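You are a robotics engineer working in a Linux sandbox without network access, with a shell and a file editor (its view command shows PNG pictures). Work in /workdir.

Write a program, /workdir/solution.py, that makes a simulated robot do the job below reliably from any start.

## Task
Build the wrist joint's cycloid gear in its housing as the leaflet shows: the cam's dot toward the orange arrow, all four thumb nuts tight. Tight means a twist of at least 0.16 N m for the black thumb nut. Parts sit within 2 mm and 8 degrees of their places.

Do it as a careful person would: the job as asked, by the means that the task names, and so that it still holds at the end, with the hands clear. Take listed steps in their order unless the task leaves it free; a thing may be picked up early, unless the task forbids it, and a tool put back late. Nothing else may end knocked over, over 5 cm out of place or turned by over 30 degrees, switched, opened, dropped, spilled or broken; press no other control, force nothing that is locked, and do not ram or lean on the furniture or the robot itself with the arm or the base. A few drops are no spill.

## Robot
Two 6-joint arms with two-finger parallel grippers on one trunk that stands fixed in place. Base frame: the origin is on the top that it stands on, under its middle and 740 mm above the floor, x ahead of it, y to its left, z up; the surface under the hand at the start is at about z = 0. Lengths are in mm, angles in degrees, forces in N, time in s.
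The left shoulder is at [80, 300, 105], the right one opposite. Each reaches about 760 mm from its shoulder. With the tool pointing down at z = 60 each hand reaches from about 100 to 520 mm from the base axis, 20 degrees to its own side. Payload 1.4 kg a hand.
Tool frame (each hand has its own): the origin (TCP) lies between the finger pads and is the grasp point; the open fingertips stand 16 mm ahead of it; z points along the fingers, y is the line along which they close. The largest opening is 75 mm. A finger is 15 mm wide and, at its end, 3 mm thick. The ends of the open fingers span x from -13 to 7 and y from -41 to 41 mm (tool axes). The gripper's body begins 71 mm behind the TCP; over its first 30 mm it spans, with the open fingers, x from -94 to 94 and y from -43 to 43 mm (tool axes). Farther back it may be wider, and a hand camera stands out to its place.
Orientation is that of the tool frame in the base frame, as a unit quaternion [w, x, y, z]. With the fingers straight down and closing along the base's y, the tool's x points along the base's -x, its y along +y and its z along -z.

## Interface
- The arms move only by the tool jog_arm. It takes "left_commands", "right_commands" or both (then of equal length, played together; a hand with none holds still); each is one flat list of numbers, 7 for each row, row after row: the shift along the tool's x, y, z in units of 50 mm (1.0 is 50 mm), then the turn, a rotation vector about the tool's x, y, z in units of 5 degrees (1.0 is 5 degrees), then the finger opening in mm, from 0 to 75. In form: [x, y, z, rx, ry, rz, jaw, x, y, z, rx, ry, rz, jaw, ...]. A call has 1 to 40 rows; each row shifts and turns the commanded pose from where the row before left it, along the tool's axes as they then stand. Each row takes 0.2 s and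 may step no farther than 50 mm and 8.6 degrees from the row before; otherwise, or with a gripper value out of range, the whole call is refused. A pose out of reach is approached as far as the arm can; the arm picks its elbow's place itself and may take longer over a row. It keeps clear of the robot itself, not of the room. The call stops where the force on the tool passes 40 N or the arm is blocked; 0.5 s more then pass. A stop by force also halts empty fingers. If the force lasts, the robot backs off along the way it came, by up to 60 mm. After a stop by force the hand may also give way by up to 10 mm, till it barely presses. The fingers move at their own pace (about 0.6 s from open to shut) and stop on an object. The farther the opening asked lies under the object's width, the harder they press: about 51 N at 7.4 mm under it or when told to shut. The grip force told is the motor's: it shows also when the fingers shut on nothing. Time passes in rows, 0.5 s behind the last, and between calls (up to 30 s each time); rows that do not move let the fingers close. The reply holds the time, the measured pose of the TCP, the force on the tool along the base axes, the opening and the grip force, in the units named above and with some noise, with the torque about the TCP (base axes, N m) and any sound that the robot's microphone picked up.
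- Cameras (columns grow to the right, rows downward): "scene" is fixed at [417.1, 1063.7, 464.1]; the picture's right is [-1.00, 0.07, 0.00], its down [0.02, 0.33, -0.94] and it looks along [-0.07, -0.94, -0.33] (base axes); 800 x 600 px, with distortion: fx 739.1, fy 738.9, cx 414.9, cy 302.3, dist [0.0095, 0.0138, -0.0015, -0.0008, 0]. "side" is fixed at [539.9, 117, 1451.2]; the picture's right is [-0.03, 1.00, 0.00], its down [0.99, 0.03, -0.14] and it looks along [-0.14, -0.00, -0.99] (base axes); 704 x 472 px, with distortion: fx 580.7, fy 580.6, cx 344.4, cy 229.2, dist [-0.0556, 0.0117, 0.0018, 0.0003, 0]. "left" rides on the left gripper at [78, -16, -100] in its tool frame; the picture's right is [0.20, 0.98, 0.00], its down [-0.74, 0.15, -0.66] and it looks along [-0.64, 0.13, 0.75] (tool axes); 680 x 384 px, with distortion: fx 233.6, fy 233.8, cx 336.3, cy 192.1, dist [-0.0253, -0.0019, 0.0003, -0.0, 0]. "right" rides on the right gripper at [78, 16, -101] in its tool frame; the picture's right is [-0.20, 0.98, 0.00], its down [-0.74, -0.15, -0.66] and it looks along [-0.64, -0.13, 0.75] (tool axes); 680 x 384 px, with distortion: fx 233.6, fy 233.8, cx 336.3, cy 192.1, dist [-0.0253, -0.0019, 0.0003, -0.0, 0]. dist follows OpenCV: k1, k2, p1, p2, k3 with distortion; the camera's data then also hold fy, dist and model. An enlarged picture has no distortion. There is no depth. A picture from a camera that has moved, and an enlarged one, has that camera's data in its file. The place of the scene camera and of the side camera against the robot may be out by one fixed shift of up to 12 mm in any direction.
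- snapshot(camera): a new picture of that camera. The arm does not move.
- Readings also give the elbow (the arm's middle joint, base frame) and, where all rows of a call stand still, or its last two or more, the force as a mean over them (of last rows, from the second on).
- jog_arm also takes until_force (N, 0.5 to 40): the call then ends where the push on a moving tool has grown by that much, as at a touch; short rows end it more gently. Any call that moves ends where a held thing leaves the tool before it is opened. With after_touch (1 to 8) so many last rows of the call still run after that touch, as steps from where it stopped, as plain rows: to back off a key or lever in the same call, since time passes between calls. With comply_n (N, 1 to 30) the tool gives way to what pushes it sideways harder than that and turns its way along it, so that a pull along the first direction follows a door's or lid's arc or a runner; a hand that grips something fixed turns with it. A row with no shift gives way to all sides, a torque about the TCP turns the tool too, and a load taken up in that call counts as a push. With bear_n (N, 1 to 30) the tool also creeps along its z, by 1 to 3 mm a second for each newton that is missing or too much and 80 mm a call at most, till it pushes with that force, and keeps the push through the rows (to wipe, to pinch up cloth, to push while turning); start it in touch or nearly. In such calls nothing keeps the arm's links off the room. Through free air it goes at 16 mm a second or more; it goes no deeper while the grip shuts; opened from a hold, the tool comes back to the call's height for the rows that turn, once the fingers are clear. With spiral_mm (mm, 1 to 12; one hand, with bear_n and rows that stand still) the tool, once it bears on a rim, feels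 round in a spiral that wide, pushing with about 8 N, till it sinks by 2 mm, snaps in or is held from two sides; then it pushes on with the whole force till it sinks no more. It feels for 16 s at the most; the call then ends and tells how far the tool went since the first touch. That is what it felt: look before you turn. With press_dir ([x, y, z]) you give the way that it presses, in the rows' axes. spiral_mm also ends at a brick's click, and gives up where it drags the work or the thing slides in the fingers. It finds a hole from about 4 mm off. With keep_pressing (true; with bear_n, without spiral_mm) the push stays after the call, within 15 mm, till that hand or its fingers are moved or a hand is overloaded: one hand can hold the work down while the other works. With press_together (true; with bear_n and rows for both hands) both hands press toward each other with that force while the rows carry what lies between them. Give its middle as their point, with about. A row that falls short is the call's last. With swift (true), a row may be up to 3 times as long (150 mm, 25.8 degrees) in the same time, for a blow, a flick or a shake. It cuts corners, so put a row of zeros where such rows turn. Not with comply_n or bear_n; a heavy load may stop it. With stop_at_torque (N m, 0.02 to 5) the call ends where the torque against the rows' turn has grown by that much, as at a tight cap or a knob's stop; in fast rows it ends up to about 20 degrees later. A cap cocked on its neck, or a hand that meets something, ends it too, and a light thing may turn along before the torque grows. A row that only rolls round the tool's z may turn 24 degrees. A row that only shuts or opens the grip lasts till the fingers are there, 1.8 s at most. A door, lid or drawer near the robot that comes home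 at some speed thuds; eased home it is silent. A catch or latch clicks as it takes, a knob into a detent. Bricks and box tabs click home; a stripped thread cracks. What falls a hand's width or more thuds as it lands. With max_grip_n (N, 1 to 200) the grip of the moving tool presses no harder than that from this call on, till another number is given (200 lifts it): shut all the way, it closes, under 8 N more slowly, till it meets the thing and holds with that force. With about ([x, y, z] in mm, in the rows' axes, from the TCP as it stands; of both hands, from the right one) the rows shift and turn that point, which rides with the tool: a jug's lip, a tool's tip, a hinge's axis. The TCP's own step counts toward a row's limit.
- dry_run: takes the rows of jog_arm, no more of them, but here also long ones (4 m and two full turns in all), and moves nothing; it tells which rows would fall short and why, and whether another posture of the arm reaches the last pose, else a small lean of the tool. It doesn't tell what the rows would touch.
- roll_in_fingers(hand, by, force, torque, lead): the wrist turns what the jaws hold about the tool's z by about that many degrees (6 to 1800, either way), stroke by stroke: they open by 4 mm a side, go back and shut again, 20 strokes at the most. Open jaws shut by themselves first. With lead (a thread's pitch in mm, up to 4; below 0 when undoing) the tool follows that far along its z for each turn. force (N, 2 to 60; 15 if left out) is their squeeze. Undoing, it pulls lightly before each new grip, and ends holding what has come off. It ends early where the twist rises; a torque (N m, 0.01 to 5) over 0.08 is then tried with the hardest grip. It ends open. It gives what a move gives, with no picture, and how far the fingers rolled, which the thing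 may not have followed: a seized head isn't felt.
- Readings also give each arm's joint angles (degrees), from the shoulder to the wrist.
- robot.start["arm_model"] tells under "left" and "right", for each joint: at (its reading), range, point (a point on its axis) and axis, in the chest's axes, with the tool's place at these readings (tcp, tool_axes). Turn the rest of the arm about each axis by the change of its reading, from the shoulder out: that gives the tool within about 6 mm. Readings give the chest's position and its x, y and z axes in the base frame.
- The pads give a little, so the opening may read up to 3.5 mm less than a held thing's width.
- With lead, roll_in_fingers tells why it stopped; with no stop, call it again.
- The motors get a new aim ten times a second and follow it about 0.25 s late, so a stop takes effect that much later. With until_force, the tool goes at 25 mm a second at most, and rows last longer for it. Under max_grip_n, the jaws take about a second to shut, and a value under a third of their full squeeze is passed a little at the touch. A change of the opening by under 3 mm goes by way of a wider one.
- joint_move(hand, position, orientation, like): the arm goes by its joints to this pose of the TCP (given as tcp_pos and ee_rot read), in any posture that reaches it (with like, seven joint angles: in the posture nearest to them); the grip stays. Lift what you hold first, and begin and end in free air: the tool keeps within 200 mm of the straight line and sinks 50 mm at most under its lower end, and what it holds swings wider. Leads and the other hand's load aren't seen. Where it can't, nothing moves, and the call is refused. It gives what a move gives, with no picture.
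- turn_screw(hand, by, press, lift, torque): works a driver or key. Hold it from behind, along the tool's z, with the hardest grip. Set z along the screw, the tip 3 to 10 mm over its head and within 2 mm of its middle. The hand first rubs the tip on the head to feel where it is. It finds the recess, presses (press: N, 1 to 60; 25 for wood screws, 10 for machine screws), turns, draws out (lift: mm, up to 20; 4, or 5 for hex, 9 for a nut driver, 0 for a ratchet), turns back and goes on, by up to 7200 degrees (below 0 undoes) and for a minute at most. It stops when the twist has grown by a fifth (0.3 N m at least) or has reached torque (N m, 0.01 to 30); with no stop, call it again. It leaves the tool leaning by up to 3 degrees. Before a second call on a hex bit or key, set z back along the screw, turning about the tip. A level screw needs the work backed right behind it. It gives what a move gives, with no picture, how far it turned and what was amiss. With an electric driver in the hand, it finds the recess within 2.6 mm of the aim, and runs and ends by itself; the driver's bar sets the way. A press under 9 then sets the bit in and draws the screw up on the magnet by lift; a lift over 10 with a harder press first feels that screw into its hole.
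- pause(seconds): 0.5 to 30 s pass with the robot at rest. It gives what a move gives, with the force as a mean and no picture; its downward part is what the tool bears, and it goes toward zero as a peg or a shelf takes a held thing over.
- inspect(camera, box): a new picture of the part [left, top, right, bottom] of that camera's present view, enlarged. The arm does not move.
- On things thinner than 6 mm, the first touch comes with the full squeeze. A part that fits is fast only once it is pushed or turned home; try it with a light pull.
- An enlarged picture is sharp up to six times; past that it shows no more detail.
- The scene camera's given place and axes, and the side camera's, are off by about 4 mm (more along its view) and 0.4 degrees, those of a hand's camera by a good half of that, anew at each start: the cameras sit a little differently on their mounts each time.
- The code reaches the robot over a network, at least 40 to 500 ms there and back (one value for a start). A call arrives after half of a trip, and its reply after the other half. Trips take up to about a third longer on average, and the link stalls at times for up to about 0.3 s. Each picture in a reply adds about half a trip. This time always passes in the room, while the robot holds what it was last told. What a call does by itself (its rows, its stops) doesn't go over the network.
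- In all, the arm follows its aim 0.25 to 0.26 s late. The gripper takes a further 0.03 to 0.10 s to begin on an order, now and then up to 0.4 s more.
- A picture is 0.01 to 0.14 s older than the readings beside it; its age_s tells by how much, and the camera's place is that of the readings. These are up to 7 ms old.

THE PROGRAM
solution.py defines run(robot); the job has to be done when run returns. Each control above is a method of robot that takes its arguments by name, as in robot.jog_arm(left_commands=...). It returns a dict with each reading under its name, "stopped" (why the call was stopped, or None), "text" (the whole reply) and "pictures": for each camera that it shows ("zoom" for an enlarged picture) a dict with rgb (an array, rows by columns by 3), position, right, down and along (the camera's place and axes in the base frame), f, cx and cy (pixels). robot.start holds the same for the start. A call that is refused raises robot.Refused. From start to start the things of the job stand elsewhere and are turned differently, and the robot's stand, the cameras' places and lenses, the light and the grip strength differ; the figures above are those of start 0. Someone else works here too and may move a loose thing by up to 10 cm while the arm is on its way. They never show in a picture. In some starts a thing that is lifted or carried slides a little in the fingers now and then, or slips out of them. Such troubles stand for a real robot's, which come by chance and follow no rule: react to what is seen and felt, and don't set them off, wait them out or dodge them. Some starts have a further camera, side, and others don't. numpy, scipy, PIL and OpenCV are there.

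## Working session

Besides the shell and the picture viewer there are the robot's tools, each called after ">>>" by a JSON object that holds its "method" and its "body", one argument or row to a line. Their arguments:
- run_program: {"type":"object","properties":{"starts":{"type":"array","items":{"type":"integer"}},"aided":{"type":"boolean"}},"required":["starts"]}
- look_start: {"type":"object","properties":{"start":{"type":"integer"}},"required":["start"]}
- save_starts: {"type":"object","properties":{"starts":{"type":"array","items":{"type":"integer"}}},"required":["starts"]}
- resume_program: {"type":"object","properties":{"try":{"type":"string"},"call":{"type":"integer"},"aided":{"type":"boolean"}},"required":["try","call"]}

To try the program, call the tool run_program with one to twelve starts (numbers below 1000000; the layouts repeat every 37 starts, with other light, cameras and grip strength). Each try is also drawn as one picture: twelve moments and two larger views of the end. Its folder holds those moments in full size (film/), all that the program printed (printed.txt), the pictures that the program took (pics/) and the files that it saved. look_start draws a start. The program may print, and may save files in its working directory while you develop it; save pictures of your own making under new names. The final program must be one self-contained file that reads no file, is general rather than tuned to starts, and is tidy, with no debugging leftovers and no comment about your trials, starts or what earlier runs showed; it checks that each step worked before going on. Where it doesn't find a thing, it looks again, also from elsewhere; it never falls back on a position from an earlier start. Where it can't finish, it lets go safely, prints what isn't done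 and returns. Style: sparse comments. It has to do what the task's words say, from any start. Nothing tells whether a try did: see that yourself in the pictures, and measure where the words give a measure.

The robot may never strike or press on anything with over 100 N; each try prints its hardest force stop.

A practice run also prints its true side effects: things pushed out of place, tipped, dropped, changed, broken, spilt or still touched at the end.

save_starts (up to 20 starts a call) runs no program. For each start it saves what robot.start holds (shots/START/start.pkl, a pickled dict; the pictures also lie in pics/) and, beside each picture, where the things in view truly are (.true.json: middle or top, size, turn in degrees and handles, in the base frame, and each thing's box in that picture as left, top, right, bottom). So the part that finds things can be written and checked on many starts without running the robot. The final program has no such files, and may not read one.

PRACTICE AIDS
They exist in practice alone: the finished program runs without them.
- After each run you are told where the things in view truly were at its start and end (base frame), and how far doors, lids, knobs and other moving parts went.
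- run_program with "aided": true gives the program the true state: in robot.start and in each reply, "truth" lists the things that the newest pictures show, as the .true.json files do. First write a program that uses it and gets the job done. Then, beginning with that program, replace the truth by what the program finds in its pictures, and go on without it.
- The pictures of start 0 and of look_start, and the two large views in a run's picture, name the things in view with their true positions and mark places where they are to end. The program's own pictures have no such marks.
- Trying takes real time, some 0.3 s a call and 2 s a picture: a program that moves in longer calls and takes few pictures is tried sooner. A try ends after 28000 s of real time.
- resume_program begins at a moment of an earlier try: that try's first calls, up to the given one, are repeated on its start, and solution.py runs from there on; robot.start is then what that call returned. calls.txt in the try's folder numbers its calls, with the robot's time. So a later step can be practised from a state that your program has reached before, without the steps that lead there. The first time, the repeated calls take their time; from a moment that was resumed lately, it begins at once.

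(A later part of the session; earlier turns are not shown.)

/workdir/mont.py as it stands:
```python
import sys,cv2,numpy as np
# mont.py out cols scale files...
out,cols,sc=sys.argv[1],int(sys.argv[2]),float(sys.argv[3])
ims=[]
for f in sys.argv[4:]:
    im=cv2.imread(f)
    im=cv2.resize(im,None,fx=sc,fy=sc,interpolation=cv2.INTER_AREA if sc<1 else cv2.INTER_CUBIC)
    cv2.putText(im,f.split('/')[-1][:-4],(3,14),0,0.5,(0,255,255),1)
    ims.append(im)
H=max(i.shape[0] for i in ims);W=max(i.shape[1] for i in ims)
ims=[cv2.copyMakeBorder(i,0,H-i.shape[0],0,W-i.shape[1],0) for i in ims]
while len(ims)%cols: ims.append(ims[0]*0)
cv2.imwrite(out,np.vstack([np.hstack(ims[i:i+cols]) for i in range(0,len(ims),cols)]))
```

>>> {"method": "run_program", "body": {
  "starts": [0,1,7,2],
  "aided": true
}}

```text
start 0: the program ran to its end; ended at 83 s after 76 calls; force stops 1, the hardest at 51 N; side effects: none; picture: runs/005_start0/film.png
truly, at the start (base frame, mm): eccentric cam middle [398.0, 217.0, 9.0], turned 151.0 degrees; bronze roller middle [437.0, 53.0, 8.0], turned 129.0 degrees; bronze roller middle [470.0, 155.0, 8.0], turned -99.0 degrees; bronze roller middle [725.0, 194.0, 8.0], turned -50.0 degrees; bronze roller middle [533.0, 258.0, 8.0], turned -103.0 degrees; bronze roller middle [496.0, 249.0, 8.0], turned -144.0 degrees; bronze roller middle [528.0, 340.0, 8.0], turned 64.0 degrees; bronze roller middle [295.0, 211.0, 8.0], turned -171.0 degrees; bronze roller middle [572.0, 398.0, 8.0], turned -78.0 degrees; cycloid disc middle [265.0, 296.0, 12.0], turned 118.0 degrees; output flange middle [90.0, 129.0, 20.0], turned 153.0 degrees; ball bearing middle [300.0, -251.0, 5.0], turned -135.0 degrees; gear cover middle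 [257.0, -53.0, 11.0], turned -133.0 degrees; black thumb nut middle [81.0, 27.0, 8.0], turned -90.0 degrees; black thumb nut middle [86.0, -72.0, 8.0], turned 84.0 degrees; black thumb nut middle [232.0, -201.0, 8.0], turned -112.0 degrees
truly, at the end (base frame, mm): eccentric cam middle [398.0, 217.0, 9.0], turned 151.0 degrees; bronze roller middle [437.0, 53.0, 8.0], turned 129.0 degrees; bronze roller middle [470.0, 155.0, 8.0], turned -99.0 degrees; bronze roller middle [725.0, 194.0, 8.0], turned -50.0 degrees; bronze roller middle [533.0, 258.0, 8.0], turned -103.0 degrees; bronze roller middle [496.0, 249.0, 8.0], turned -144.0 degrees; bronze roller middle [528.0, 340.0, 8.0], turned 64.0 degrees; bronze roller middle [295.0, 211.0, 8.0], turned -171.0 degrees; bronze roller middle [572.0, 398.0, 8.0], turned -78.0 degrees; cycloid disc middle [265.0, 296.0, 12.0], turned 118.0 degrees; output flange middle [90.0, 129.0, 20.0], turned 153.0 degrees; ball bearing middle [300.0, -251.0, 5.0], turned -135.0 degrees; gear cover middle [257.0, -53.0, 11.0], turned -133.0 degrees; black thumb nut middle [81.0, 27.0, 8.0], turned -90.0 degrees; black thumb nut middle [86.0, -72.0, 8.0], turned 84.0 degrees; black thumb nut middle [232.0, -201.0, 8.0], turned -112.0 degrees
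.06] 75.1
view t 14.5 dp [-0.12 -0.75 -0.1 ] dq [-0.03  0.16 -0.12  0.18  0.11 -0.02] F [0.7, -0.3, 0.8] [0.0, 0.05, -0.02] 75.1
view t 17.8 dp [-0.9  -0.65  1.  ] dq [-0.21 -0.37  0.08 -0.09 -0.19 -0.08] F [0.2, -0.3, 0.2] [0.01, 0.01, -0.03] 75.1
view t 20.4 dp [ 1.47 -0.17 -0.9 ] dq [ 0.03  0.66 -0.52  0.28 -0.01  0.22] F [0.5, 0.1, -0.7] [0.0, -0.02, 0.02] 75.1
view t 23.3 dp [-0.13  0.97 -0.2 ] dq [ 0.21 -0.1   0.26 -0.06  0.34  0.24] F [0.1, 0.1, 0.3] [-0.01, 0.01, 0.02] 75.1
view t 25.9 dp [-0.07  0.17 -0.2 ] dq [ 0.12 -0.21  0.29 -0.22  0.14  0.  ] F [0.3, -0.2, 0.0] [-0.05, 0.0, 0.01] 75.1
view t 28.3 dp [-1.07  0.48 -0.7 ] dq [ 0.05 -0.2   0.39 -0.09  0.   -0.3 ] F [-0.1, 1.1, -0.8] [0.02, -0.02, -0.06] 75.1
view t 29.9 dp [-0.27  0.48  0.  ] dq [ 0.05  0.17 -0.22  0.35  0.   -0.1 ] F [1.7, -0.6, 0.3] [0.02, 0.0, -0.02] 75.1
view t 31.5 dp [-0.27  0.28  0.1 ] dq [ 0.05 -0.2   0.19 -0.09 -0.1  -0.2 ] F [0.6, 0.9, -0.3] [-0.02, 0.0, 0.04] 75.1
view t 34.0 dp [-2.12 -0.5   2.1 ] dq [-0.65  0.28 -0.62  0.84 -0.2  -0.2 ] F [-0.2, 0.9, -0.2] [0.0, 0.01, 0.0] 75.1
real 49.230005741119385
eccentric cam 32
eccentric cam 35
bronze roller 38
bronze roller 41
cycloid disc 44
   ! left hand out of reach, approached as far as the arm can: row 3 (row 3: the arm would meet the robot's body; short by 18.0 mm and 3.0 degrees)
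   ! stops so far: 1, the hardest at 51 N
   ! stopped in row 3 (left hand): the force on the tool passed its limit at 51 N (the readings are from after the stop); the commanded pose is now the measured one
cycloid disc 47
   ! stops so far: 1, the hardest at 51 N
   ! left hand out of reach, approached as far as the arm can: row 7 (row 7: joint 4 at its end (1 is at the shoulder); short by 29.0 mm and 4.0 degrees)
   ! stops so far: 1, the hardest at 51 N
gear cover 51
   ! stops so far: 1, the hardest at 51 N
gear cover 54
   ! stops so far: 1, the hardest at 51 N
   ! stops so far: 1, the hardest at 51 N
black thumb nut 58
   ! left hand out of reach, approached as far as the arm can: row 4 (row 4: the arm would meet the robot's body; short by 7.0 mm and 1.0 degrees)
   ! stops so far: 1, the hardest at 51 N
black thumb nut 61
   ! stops so far: 1, the hardest at 51 N
   ! stops so far: 1, the hardest at 51 N
   ! stops so far: 1, the hardest at 51 N
   ! stops so far: 1, the hardest at 51 N
   ! stops so far: 1, the hardest at 51 N
   ! stops so far: 1, the hardest at 51 N
   ! stops so far: 1, the hardest at 51 N
real 109.23133778572083

start 1: the program ran to its end; ended at 47 s after 59 calls; force stops 0; side effects: none; picture: runs/005_start1/film.png
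truly, at the start (base frame, mm): eccentric cam middle [425.0, 133.0, 9.0], turned -166.0 degrees; bronze roller middle [332.0, 317.0, 8.0], turned 21.0 degrees; bronze roller middle [423.0, 214.0, 8.0], turned -58.0 degrees; bronze roller middle [329.0, 373.0, 8.0], turned -132.0 degrees; bronze roller middle [230.0, 214.0, 8.0], turned -19.0 degrees; bronze roller middle [252.0, -22.0, 8.0], turned 128.0 degrees; bronze roller middle [302.0, 477.0, 8.0], turned -176.0 degrees; bronze roller middle [420.0, 393.0, 8.0], turned -116.0 degrees; bronze roller middle [163.0, 334.0, 8.0], turned 18.0 degrees; cycloid disc middle [343.0, 227.0, 12.0], turned -175.0 degrees; output flange middle [161.0, 163.0, 20.0], turned 8.0 degrees; ball bearing middle [203.0, 85.0, 5.0], turned -140.0 degrees; gear cover middle [364.0, -142.0, 11.0], turned -97.0 degrees; black thumb nut middle [341.0, -31.0, 8.0], turned -167.0 degrees; black thumb nut middle [186.0, -84.0, 8.0], turned -71.0 degrees; black thumb nut middle [359.0, -314.0, 8.0], turned -87.0 degrees
truly, at the end (base frame, mm): eccentric cam middle [425.0, 133.0, 9.0], turned -166.0 degrees; bronze roller middle [332.0, 317.0, 8.0], turned 21.0 degrees; bronze roller middle [423.0, 214.0, 8.0], turned -58.0 degrees; bronze roller middle [329.0, 373.0, 8.0], turned -132.0 degrees; bronze roller middle [230.0, 214.0, 8.0], turned -19.0 degrees; bronze roller middle [252.0, -22.0, 8.0], turned 128.0 degrees; bronze roller middle [302.0, 477.0, 8.0], turned -176.0 degrees; bronze roller middle [420.0, 393.0, 8.0], turned -116.0 degrees; bronze roller middle [163.0, 334.0, 8.0], turned 18.0 degrees; cycloid disc middle [343.0, 227.0, 12.0], turned -175.0 degrees; output flange middle [161.0, 163.0, 20.0], turned 8.0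 degrees; ball bearing middle [203.0, 85.0, 5.0], turned -140.0 degrees; gear cover middle [364.0, -142.0, 11.0], turned -97.0 degrees; black thumb nut middle [341.0, -31.0, 8.0], turned -167.0 degrees; black thumb nut middle [186.0, -84.0, 8.0], turned -71.0 degrees; black thumb nut middle [359.0, -314.0, 8.0], turned -87.0 degrees
view t 2.0 dp [ 1.39  1.   -2.6 ] dq [ 0.46  0.36  0.16 -0.12  0.3   0.2 ] F [-0.2, -0.6, 0.5] [0.0, 0.01, 0.03] 74.9
view t 3.7 dp [0.43 0.61 0.8 ] dq [ 0.26  0.04 -0.23  0.2   0.1   0.2 ] F [-0.6, 0.0, 0.8] [0.04, 0.02, 0.03] 74.9
view t 5.0 dp [-0.96  1.17 -1.6 ] dq [ 0.36 -0.38  0.61 -0.13  0.4   0.3 ] F [-0.2, -0.3, -0.2] [-0.02, -0.02, 0.04] 74.9
view t 7.0 dp [-0.07  2.34 -1.1 ] dq [ 0.32 -0.49  0.79 -0.34  0.18  0.22] F [-1.4, 0.6, -0.8] [-0.03, 0.0, 0.01] 74.9
view t 9.1 dp [ 0.98  0.95 -0.1 ] dq [ 0.22  0.3  -0.36  0.26 -0.1  -0.24] F [0.8, 1.0, 0.1] [0.0, 0.02, 0.0] 74.9
view t 11.4 dp [-0.54  0.28 -0.8 ] dq [-0.05  0.09  0.09  0.02  0.13  0.1 ] F [0.8, -0.9, 0.4] [0.0, 0.01, 0.03] 74.9
view t 13.9 dp [0.96 0.41 0.2 ] dq [ 0.04  0.03 -0.14  0.06 -0.08  0.25] F [-0.2, 0.0, -0.2] [0.03, 0.0, 0.01] 74.9
view t 15.7 dp [ 2.3   0.24 -1.1 ] dq [ 0.07  0.49 -0.31  0.02 -0.33  0.2 ] F [0.4, 0.0, 0.2] [0.02, -0.02, -0.01] 74.9
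view t 18.0 dp [ 0.68  0.6  -0.4 ] dq [ 0.2  -0.2   0.34 -0.34  0.1   0.14] F [0.5, 0.4, 0.2] [-0.02, -0.01, 0.02] 74.9
view t 20.1 dp [-0.3   0.72 -0.9 ] dq [-0.01 -0.29  0.49 -0.34 -0.18 -0.32] F [-0.2, 0.6, 0.8] [0.02, 0.03, -0.02] 74.9
view t 22.0 dp [ 0.19  0.7  -0.2 ] dq [ 0.06 -0.14  0.26 -0.12 -0.2  -0.2 ] F [0.7, 0.4, -0.1] [-0.04, 0.0, -0.01] 74.9
view t 23.0 dp [-0.71  0.4  -1.  ] dq [-0.04  0.1   0.1   0.1  -0.1  -0.2 ] F [0.8, -0.4, -0.6] [0.01, 0.03, 0.02] 74.9
view t 24.1 dp [-1.61  0.8  -1.7 ] dq [-0.14 -0.24  0.66 -0.22 -0.1  -0.2 ] F [-0.3, 0.5, -0.6] [-0.02, -0.03, 0.0] 74.9
view t 26.0 dp [ 0.72  0.97 -0.5 ] dq [ 0.26  0.44 -0.12  0.17 -0.2  -0.  ] F [1.0, -1.2, 0.2] [-0.04, 0.01, 0.02] 74.9
real 41.882810831069946
eccentric cam 31
eccentric cam 34
bronze roller 37
   ! left hand out of reach, approached as far as the arm can: row 4 (row 4: the arm would meet the robot's body; short by 3.0 mm and 1.0 degrees)
bronze roller 40
cycloid disc 44
cycloid disc 47
ball bearing 50
ball bearing 53
black thumb nut 56
black thumb nut 59
real 74.6004376411438

start 7: the program ran to its end; ended at 52 s after 54 calls; force stops 0; side effects: none; picture: runs/005_start7/film.png
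truly, at the start (base frame, mm): eccentric cam middle [501.0, -117.0, 9.0], turned -44.0 degrees; bronze roller middle [239.0, -84.0, 8.0], turned -95.0 degrees; bronze roller middle [196.0, -154.0, 8.0], turned -82.0 degrees; bronze roller middle [164.0, 76.0, 8.0], turned -83.0 degrees; bronze roller middle [307.0, -26.0, 8.0], turned -81.0 degrees; bronze roller middle [229.0, 231.0, 8.0], turned 169.0 degrees; bronze roller middle [289.0, 56.0, 8.0], turned -152.0 degrees; bronze roller middle [223.0, 58.0, 8.0], turned 137.0 degrees; bronze roller middle [180.0, -207.0, 8.0], turned 164.0 degrees; cycloid disc middle [73.0, -80.0, 12.0], turned 99.0 degrees; output flange middle [292.0, -223.0, 20.0], turned 34.0 degrees; ball bearing middle [451.0, -66.0, 5.0], turned -71.0 degrees; gear cover middle [535.0, -292.0, 11.0], turned -39.0 degrees; black thumb nut middle [437.0, -472.0, 8.0], turned -86.0 degrees; black thumb nut middle [602.0, -405.0, 8.0], turned -66.0 degrees; black thumb nut middle [717.0, -175.0, 8.0], turned 105.0 degrees
truly, at the end (base frame, mm): eccentric cam middle [501.0, -117.0, 9.0], turned -44.0 degrees; bronze roller middle [239.0, -84.0, 8.0], turned -95.0 degrees; bronze roller middle [196.0, -154.0, 8.0], turned -82.0 degrees; bronze roller middle [164.0, 76.0, 8.0], turned -83.0 degrees; bronze roller middle [307.0, -26.0, 8.0], turned -81.0 degrees; bronze roller middle [229.0, 231.0, 8.0], turned 169.0 degrees; bronze roller middle [289.0, 56.0, 8.0], turned -152.0 degrees; bronze roller middle [223.0, 58.0, 8.0], turned 137.0 degrees; bronze roller middle [180.0, -207.0, 8.0], turned 164.0 degrees; cycloid disc middle [73.0, -80.0, 12.0], turned 99.0 degrees; output flange middle [292.0, -223.0, 20.0], turned 34.0 degrees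; ball bearing middle [451.0, -66.0, 5.0], turned -71.0 degrees; gear cover middle [535.0, -292.0, 11.0], turned -39.0 degrees; black thumb nut middle [437.0, -472.0, 8.0], turned -86.0 degrees; black thumb nut middle [717.0, -175.0, 8.0], turned 105.0 degrees; black thumb nut middle [667.0, -375.0, 8.0], turned -50.0 degrees
view t 1.9 dp [ 0.52  1.67 -0.7 ] dq [ 0.04  0.57 -0.6   0.33 -0.3   0.2 ] F [0.1, 0.7, 0.0] [0.03, -0.01, 0.02] 74.8
view t 3.9 dp [0.48 1.24 1.2 ] dq [ 0.24  0.48 -0.66  0.38  0.2   0.2 ] F [0.0, 0.6, 0.7] [0.01, 0.02, 0.0] 74.8
view t 5.4 dp [-1.07  1.61 -0.5 ] dq [0.54 0.09 0.1  0.01 0.1  0.3 ] F [-1.1, -0.5, -1.1] [0.06, 0.01, -0.01] 74.8
view t 7.6 dp [-0.03  1.29  1.  ] dq [ 0.25 -0.01 -0.19  0.07  0.15 -0.08] F [1.4, 0.9, 1.3] [0.02, 0.01, 0.01] 74.8
view t 10.0 dp [ 0.37  0.98 -0.9 ] dq [ 0.2   0.53 -0.38  0.17  0.04 -0.37] F [0.8, 0.0, 1.2] [0.0, 0.03, 0.0] 74.8
view t 12.6 dp [ 0.34  0.49 -1.1 ] dq [ 0.19  0.29 -0.15  0.01  0.34  0.06] F [1.7, 0.4, 0.0] [-0.06, 0.03, -0.02] 74.8
view t 15.4 dp [-0.85  0.1  -0.  ] dq [-0.06 -0.25  0.28 -0.15 -0.2   0.28] F [-0.7, -0.2, 0.5] [0.0, 0.0, -0.01] 74.8
view t 17.5 dp [-0.57  0.63 -1.2 ] dq [0.2  0.29 0.05 0.21 0.06 0.24] F [-0.2, 0.0, -1.0] [0.01, 0.01, -0.02] 74.8
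view t 20.1 dp [-0.3   0.27 -0.3 ] dq [-0.01 -0.17  0.32 -0.33 -0.04  0.17] F [-0.8, -0.9, 0.1] [0.0, -0.01, -0.01] 74.8
view t 22.5 dp [-1.19  0.57 -0.5 ] dq [ 0.24 -0.21  0.31 -0.13  0.15 -0.02] F [-1.0, 0.2, 0.0] [0.0, -0.06, 0.02] 74.8
view t 24.6 dp [-1.18 -0.23  0.1 ] dq [ 0.24 -0.33  0.4  -0.17  0.1  -0.3 ] F [-0.1, -0.3, 0.0] [0.01, 0.0, -0.01] 74.8
view t 26.0 dp [-0.18 -0.53 -0.5 ] dq [ 0.04 -0.03  0.14 -0.02  0.2  -0.3 ] F [0.1, 0.3, -0.4] [-0.04, 0.0, 0.04] 74.8
view t 27.3 dp [-0.18 -1.53  0.4 ] dq [-0.06 -0.13  0.1   0.13  0.1  -0.4 ] F [0.1, 0.4, -0.5] [0.01, 0.0, 0.02] 74.8
view t 29.5 dp [ 1.06 -0.35 -1.3 ] dq [-0.16  0.5   0.07 -0.17  0.1  -0.  ] F [0.4, 1.1, 1.3] [-0.01, 0.05, -0.04] 74.8
real 45.349879026412964
bronze roller 31
bronze roller 34
cycloid disc 37
   ! right hand out of reach, approached as far as the arm can: row 3 (row 3: the arm would meet the robot's body; short by 9.0 mm and 2.0 degrees)
cycloid disc 40
output flange 44
output flange 47
black thumb nut 50
black thumb nut 53
real 76.38181376457214

start 2: the program ran to its end; ended at 57 s after 55 calls; force stops 1, the hardest at 46 N; side effects: none; picture: runs/005_start2/film.png
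truly, at the start (base frame, mm): eccentric cam middle [294.0, -69.0, 9.0], turned 171.0 degrees; bronze roller middle [322.0, -10.0, 8.0], turned -15.0 degrees; bronze roller middle [260.0, 78.0, 8.0], turned 89.0 degrees; bronze roller middle [388.0, 123.0, 8.0], turned -177.0 degrees; bronze roller middle [423.0, -203.0, 8.0], turned 105.0 degrees; bronze roller middle [401.0, -11.0, 8.0], turned -49.0 degrees; bronze roller middle [234.0, -109.0, 8.0], turned -25.0 degrees; bronze roller middle [386.0, 73.0, 8.0], turned 143.0 degrees; bronze roller middle [358.0, -111.0, 8.0], turned -125.0 degrees; cycloid disc middle [58.0, -128.0, 12.0], turned -4.0 degrees; output flange middle [165.0, -184.0, 20.0], turned 4.0 degrees; ball bearing middle [524.0, -463.0, 5.0], turned 157.0 degrees; gear cover middle [274.0, -397.0, 11.0], turned -156.0 degrees; black thumb nut middle [145.0, -436.0, 8.0], turned -133.0 degrees; black thumb nut middle [401.0, -376.0, 8.0], turned 166.0 degrees; black thumb nut middle [422.0, -468.0, 8.0], turned 53.0 degrees
truly, at the end (base frame, mm): eccentric cam middle [294.0, -69.0, 9.0], turned 171.0 degrees; bronze roller middle [322.0, -10.0, 8.0], turned -15.0 degrees; bronze roller middle [260.0, 78.0, 8.0], turned 89.0 degrees; bronze roller middle [388.0, 123.0, 8.0], turned -177.0 degrees; bronze roller middle [423.0, -203.0, 8.0], turned 105.0 degrees; bronze roller middle [401.0, -11.0, 8.0], turned -49.0 degrees; bronze roller middle [234.0, -109.0, 8.0], turned -25.0 degrees; bronze roller middle [386.0, 73.0, 8.0], turned 143.0 degrees; bronze roller middle [358.0, -111.0, 8.0], turned -125.0 degrees; cycloid disc middle [58.0, -128.0, 12.0], turned -4.0 degrees; output flange middle [165.0, -184.0, 20.0], turned 4.0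 degrees; ball bearing middle [524.0, -463.0, 5.0], turned 157.0 degrees; gear cover middle [274.0, -397.0, 11.0], turned -156.0 degrees; black thumb nut middle [145.0, -436.0, 8.0], turned -133.0 degrees; black thumb nut middle [401.0, -376.0, 8.0], turned 166.0 degrees; black thumb nut middle [422.0, -468.0, 8.0], turned 53.0 degrees
view t 1.7 dp [ 0.86  0.67 -0.1 ] dq [-0.06  0.04 -0.03 -0.21 -0.3  -0.3 ] F [1.3, 0.0, 0.1] [0.03, 0.0, 0.0] 75.1
view t 3.8 dp [ 0.1  -0.47  0.4 ] dq [-0.46  0.2  -0.23  0.13 -0.5  -0.5 ] F [-0.9, -2.2, -0.8] [-0.01, -0.04, -0.02] 75.1
view t 5.5 dp [-1.4  -0.85 -0.5 ] dq [-0.26 -0.17  0.11  0.26 -0.2  -0.5 ] F [0.4, -1.1, 0.6] [-0.01, 0.06, 0.03] 75.1
view t 7.7 dp [-1.78 -0.86 -1.9 ] dq [ 0.19  0.12  0.3   0.22  0.36 -0.09] F [-1.2, 1.2, -0.9] [-0.02, 0.0, -0.03] 75.1
view t 10.2 dp [ 1.1   0.07 -0.  ] dq [-0.02  0.49 -0.43  0.2  -0.02 -0.45] F [-0.1, -0.1, 0.6] [-0.05, 0.01, -0.01] 75.1
view t 12.9 dp [ 0.75 -0.23  0.1 ] dq [ 0.07  0.32 -0.27  0.11  0.09  0.08] F [0.6, 0.7, -0.7] [-0.01, 0.01, -0.01] 75.1
view t 15.8 dp [ 0.68  0.4  -0.3 ] dq [-0.   -0.02  0.01 -0.24 -0.04 -0.09] F [-0.1, 0.5, 0.1] [0.0, 0.0, 0.0] 75.1
view t 18.1 dp [ 0.49 -0.21  0.1 ] dq [-0.1   0.22 -0.17  0.11  0.01  0.12] F [2.5, 1.3, 0.8] [-0.01, 0.0, -0.04] 75.1
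view t 20.8 dp [ 0.31  1.04 -0.8 ] dq [ 0.2   0.29 -0.13  0.    0.02  0.25] F [-0.2, 1.0, 0.7] [-0.04, -0.01, 0.0] 75.1
view t 23.3 dp [-0.35  0.8  -0.1 ] dq [ 0.09  0.22 -0.2   0.22 -0.06 -0.11] F [0.3, -0.4, -0.4] [-0.03, -0.03, -0.02] 75.1
view t 25.6 dp [-0.44  1.17 -0.2 ] dq [ 0.34  0.14 -0.03  0.09  0.1   0.  ] F [-0.6, -0.4, -0.4] [-0.01, 0.0, 0.01] 75.1
view t 27.1 dp [-0.34  0.07 -1.4 ] dq [ 0.14  0.41 -0.04  0.23  0.1   0.  ] F [0.6, 0.9, 0.6] [-0.04, 0.02, -0.01] 75.1
view t 28.5 dp [-0.24 -0.03 -2.1 ] dq [ 0.14  0.14  0.37 -0.21  0.1   0.  ] F [-2.2, -0.8, -2.1] [-0.01, -0.03, -0.01] 75.1
   ! right hand out of reach, approached as far as the arm can: row 5 (row 5: the arm would meet the robot's body; short by 14.0 mm and 1.0 degrees)
view t 30.6 dp [13.31  4.79  9.1 ] dq [-0.16  4.6  -3.09 -1.01 -0.3  -0.6 ] F [0.3, -0.6, 0.9] [0.01, -0.01, 0.01] 75.1
real 47.067994356155396
eccentric cam 31
eccentric cam 34
bronze roller 37
bronze roller 40
   ! stops so far: 1, the hardest at 46 N
   ! stopped in row 11 (right hand): the force on the tool passed its limit at 46 N (the readings are from after the stop); the commanded pose is now the measured one
gear cover 44
   ! stops so far: 1, the hardest at 46 N
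gear cover 47
   ! stops so far: 1, the hardest at 46 N
   ! stops so far: 1, the hardest at 46 N
black thumb nut 51
   ! stops so far: 1, the hardest at 46 N
black thumb nut 54
   ! stops so far: 1, the hardest at 46 N
real 80.95549845695496
```

```bash
cd /workdir; for R in $(ls -d runs/* | tail -4); do echo $R; grep -v ^view $R/printed.txt | tr '\n' ';'; done; grep ^view $R/printed.txt
```

```text
runs/005_start0
real 49.230005741119385;eccentric cam 32;eccentric cam 35;bronze roller 38;bronze roller 41;cycloid disc 44;   ! left hand out of reach, approached as far as the arm can: row 3 (row 3: the arm would meet the robot's body; short by 18.0 mm and 3.0 degrees);   ! stops so far: 1, the hardest at 51 N;   ! stopped in row 3 (left hand): the force on the tool passed its limit at 51 N (the readings are from after the stop); the commanded pose is now the measured one;cycloid disc 47;   ! stops so far: 1, the hardest at 51 N;   ! left hand out of reach, approached as far as the arm can: row 7 (row 7: joint 4 at its end (1 is at the shoulder); short by 29.0 mm and 4.0 degrees);   ! stops so far: 1, the hardest at 51 N;gear cover 51;   ! stops so far: 1, the hardest at 51 N;gear cover 54;   ! stops so far: 1, the hardest at 51 N;   ! stops so far: 1, the hardest at 51 N;black thumb nut 58;   ! left hand out of reach, approached as far as the arm can: row 4 (row 4: the arm would meet the robot's body; short by 7.0 mm and 1.0 degrees);   ! stops so far: 1, the hardest at 51 N;black thumb nut 61;   ! stops so far: 1, the hardest at 51 N;   ! stops so far: 1, the hardest at 51 N;   ! stops so far: 1, the hardest at 51 N;   ! stops so far: 1, the hardest at 51 N;   ! stops so far: 1, the hardest at 51 N;   ! stops so far: 1, the hardest at 51 N;   ! stops so far: 1, the hardest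 at 51 N;real 109.23133778572083;runs/005_start1
real 41.882810831069946;eccentric cam 31;eccentric cam 34;bronze roller 37;   ! left hand out of reach, approached as far as the arm can: row 4 (row 4: the arm would meet the robot's body; short by 3.0 mm and 1.0 degrees);bronze roller 40;cycloid disc 44;cycloid disc 47;ball bearing 50;ball bearing 53;black thumb nut 56;black thumb nut 59;real 74.6004376411438;runs/005_start2
   ! right hand out of reach, approached as far as the arm can: row 5 (row 5: the arm would meet the robot's body; short by 14.0 mm and 1.0 degrees);real 47.067994356155396;eccentric cam 31;eccentric cam 34;bronze roller 37;bronze roller 40;   ! stops so far: 1, the hardest at 46 N;   ! stopped in row 11 (right hand): the force on the tool passed its limit at 46 N (the readings are from after the stop); the commanded pose is now the measured one;gear cover 44;   ! stops so far: 1, the hardest at 46 N;gear cover 47;   ! stops so far: 1, the hardest at 46 N;   ! stops so far: 1, the hardest at 46 N;black thumb nut 51;   ! stops so far: 1, the hardest at 46 N;black thumb nut 54;   ! stops so far: 1, the hardest at 46 N;real 80.95549845695496;runs/005_start7
real 45.349879026412964;bronze roller 31;bronze roller 34;cycloid disc 37;   ! right hand out of reach, approached as far as the arm can: row 3 (row 3: the arm would meet the robot's body; short by 9.0 mm and 2.0 degrees);cycloid disc 40;output flange 44;output flange 47;black thumb nut 50;black thumb nut 53;real 76.38181376457214;view t 1.9 dp [ 0.52  1.67 -0.7 ] dq [ 0.04  0.57 -0.6   0.33 -0.3   0.2 ] F [0.1, 0.7, 0.0] [0.03, -0.01, 0.02] 74.8
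view t 3.9 dp [0.48 1.24 1.2 ] dq [ 0.24  0.48 -0.66  0.38  0.2   0.2 ] F [0.0, 0.6, 0.7] [0.01, 0.02, 0.0] 74.8
view t 5.4 dp [-1.07  1.61 -0.5 ] dq [0.54 0.09 0.1  0.01 0.1  0.3 ] F [-1.1, -0.5, -1.1] [0.06, 0.01, -0.01] 74.8
view t 7.6 dp [-0.03  1.29  1.  ] dq [ 0.25 -0.01 -0.19  0.07  0.15 -0.08] F [1.4, 0.9, 1.3] [0.02, 0.01, 0.01] 74.8
view t 10.0 dp [ 0.37  0.98 -0.9 ] dq [ 0.2   0.53 -0.38  0.17  0.04 -0.37] F [0.8, 0.0, 1.2] [0.0, 0.03, 0.0] 74.8
view t 12.6 dp [ 0.34  0.49 -1.1 ] dq [ 0.19  0.29 -0.15  0.01  0.34  0.06] F [1.7, 0.4, 0.0] [-0.06, 0.03, -0.02] 74.8
view t 15.4 dp [-0.85  0.1  -0.  ] dq [-0.06 -0.25  0.28 -0.15 -0.2   0.28] F [-0.7, -0.2, 0.5] [0.0, 0.0, -0.01] 74.8
view t 17.5 dp [-0.57  0.63 -1.2 ] dq [0.2  0.29 0.05 0.21 0.06 0.24] F [-0.2, 0.0, -1.0] [0.01, 0.01, -0.02] 74.8
view t 20.1 dp [-0.3   0.27 -0.3 ] dq [-0.01 -0.17  0.32 -0.33 -0.04  0.17] F [-0.8, -0.9, 0.1] [0.0, -0.01, -0.01] 74.8
view t 22.5 dp [-1.19  0.57 -0.5 ] dq [ 0.24 -0.21  0.31 -0.13  0.15 -0.02] F [-1.0, 0.2, 0.0] [0.0, -0.06, 0.02] 74.8
view t 24.6 dp [-1.18 -0.23  0.1 ] dq [ 0.24 -0.33  0.4  -0.17  0.1  -0.3 ] F [-0.1, -0.3, 0.0] [0.01, 0.0, -0.01] 74.8
view t 26.0 dp [-0.18 -0.53 -0.5 ] dq [ 0.04 -0.03  0.14 -0.02  0.2  -0.3 ] F [0.1, 0.3, -0.4] [-0.04, 0.0, 0.04] 74.8
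view t 27.3 dp [-0.18 -1.53  0.4 ] dq [-0.06 -0.13  0.1   0.13  0.1  -0.4 ] F [0.1, 0.4, -0.5] [0.01, 0.0, 0.02] 74.8
view t 29.5 dp [ 1.06 -0.35 -1.3 ] dq [-0.16  0.5   0.07 -0.17  0.1  -0.  ] F [0.4, 1.1, 1.3] [-0.01, 0.05, -0.04] 74.8
```

```bash
cd /workdir; P=runs/005_start0/pics; ls $P/*zoom.png | xargs -n1 basename | tr '\n' ' '; Z=($(ls $P/*zoom.png)); n=${#Z[@]}; python3 mont.py v/a.png 2 1 ${Z[0]} ${Z[$((n-3))]} ${Z[$((n-2))]} ${Z[$((n-1))]}; python3 mont.py v/b.png 3 0.9 $(ls runs/005_start1/pics/*zoom.png)  $(ls runs/005_start7/pics/*zoom.png | sed -n '5,6p') $(ls runs/005_start2/pics/*zoom.png | sed -n '1p;5,6p')
```

```text
001_zoom.png 038_zoom.png 042_zoom.png 045_zoom.png 049_zoom.png 052_zoom.png 056_zoom.png 060_zoom.png 064_zoom.png 068_zoom.png 072_zoom.png 078_zoom.png 081_zoom.png 086_zoom.png 089_zoom.png 
```

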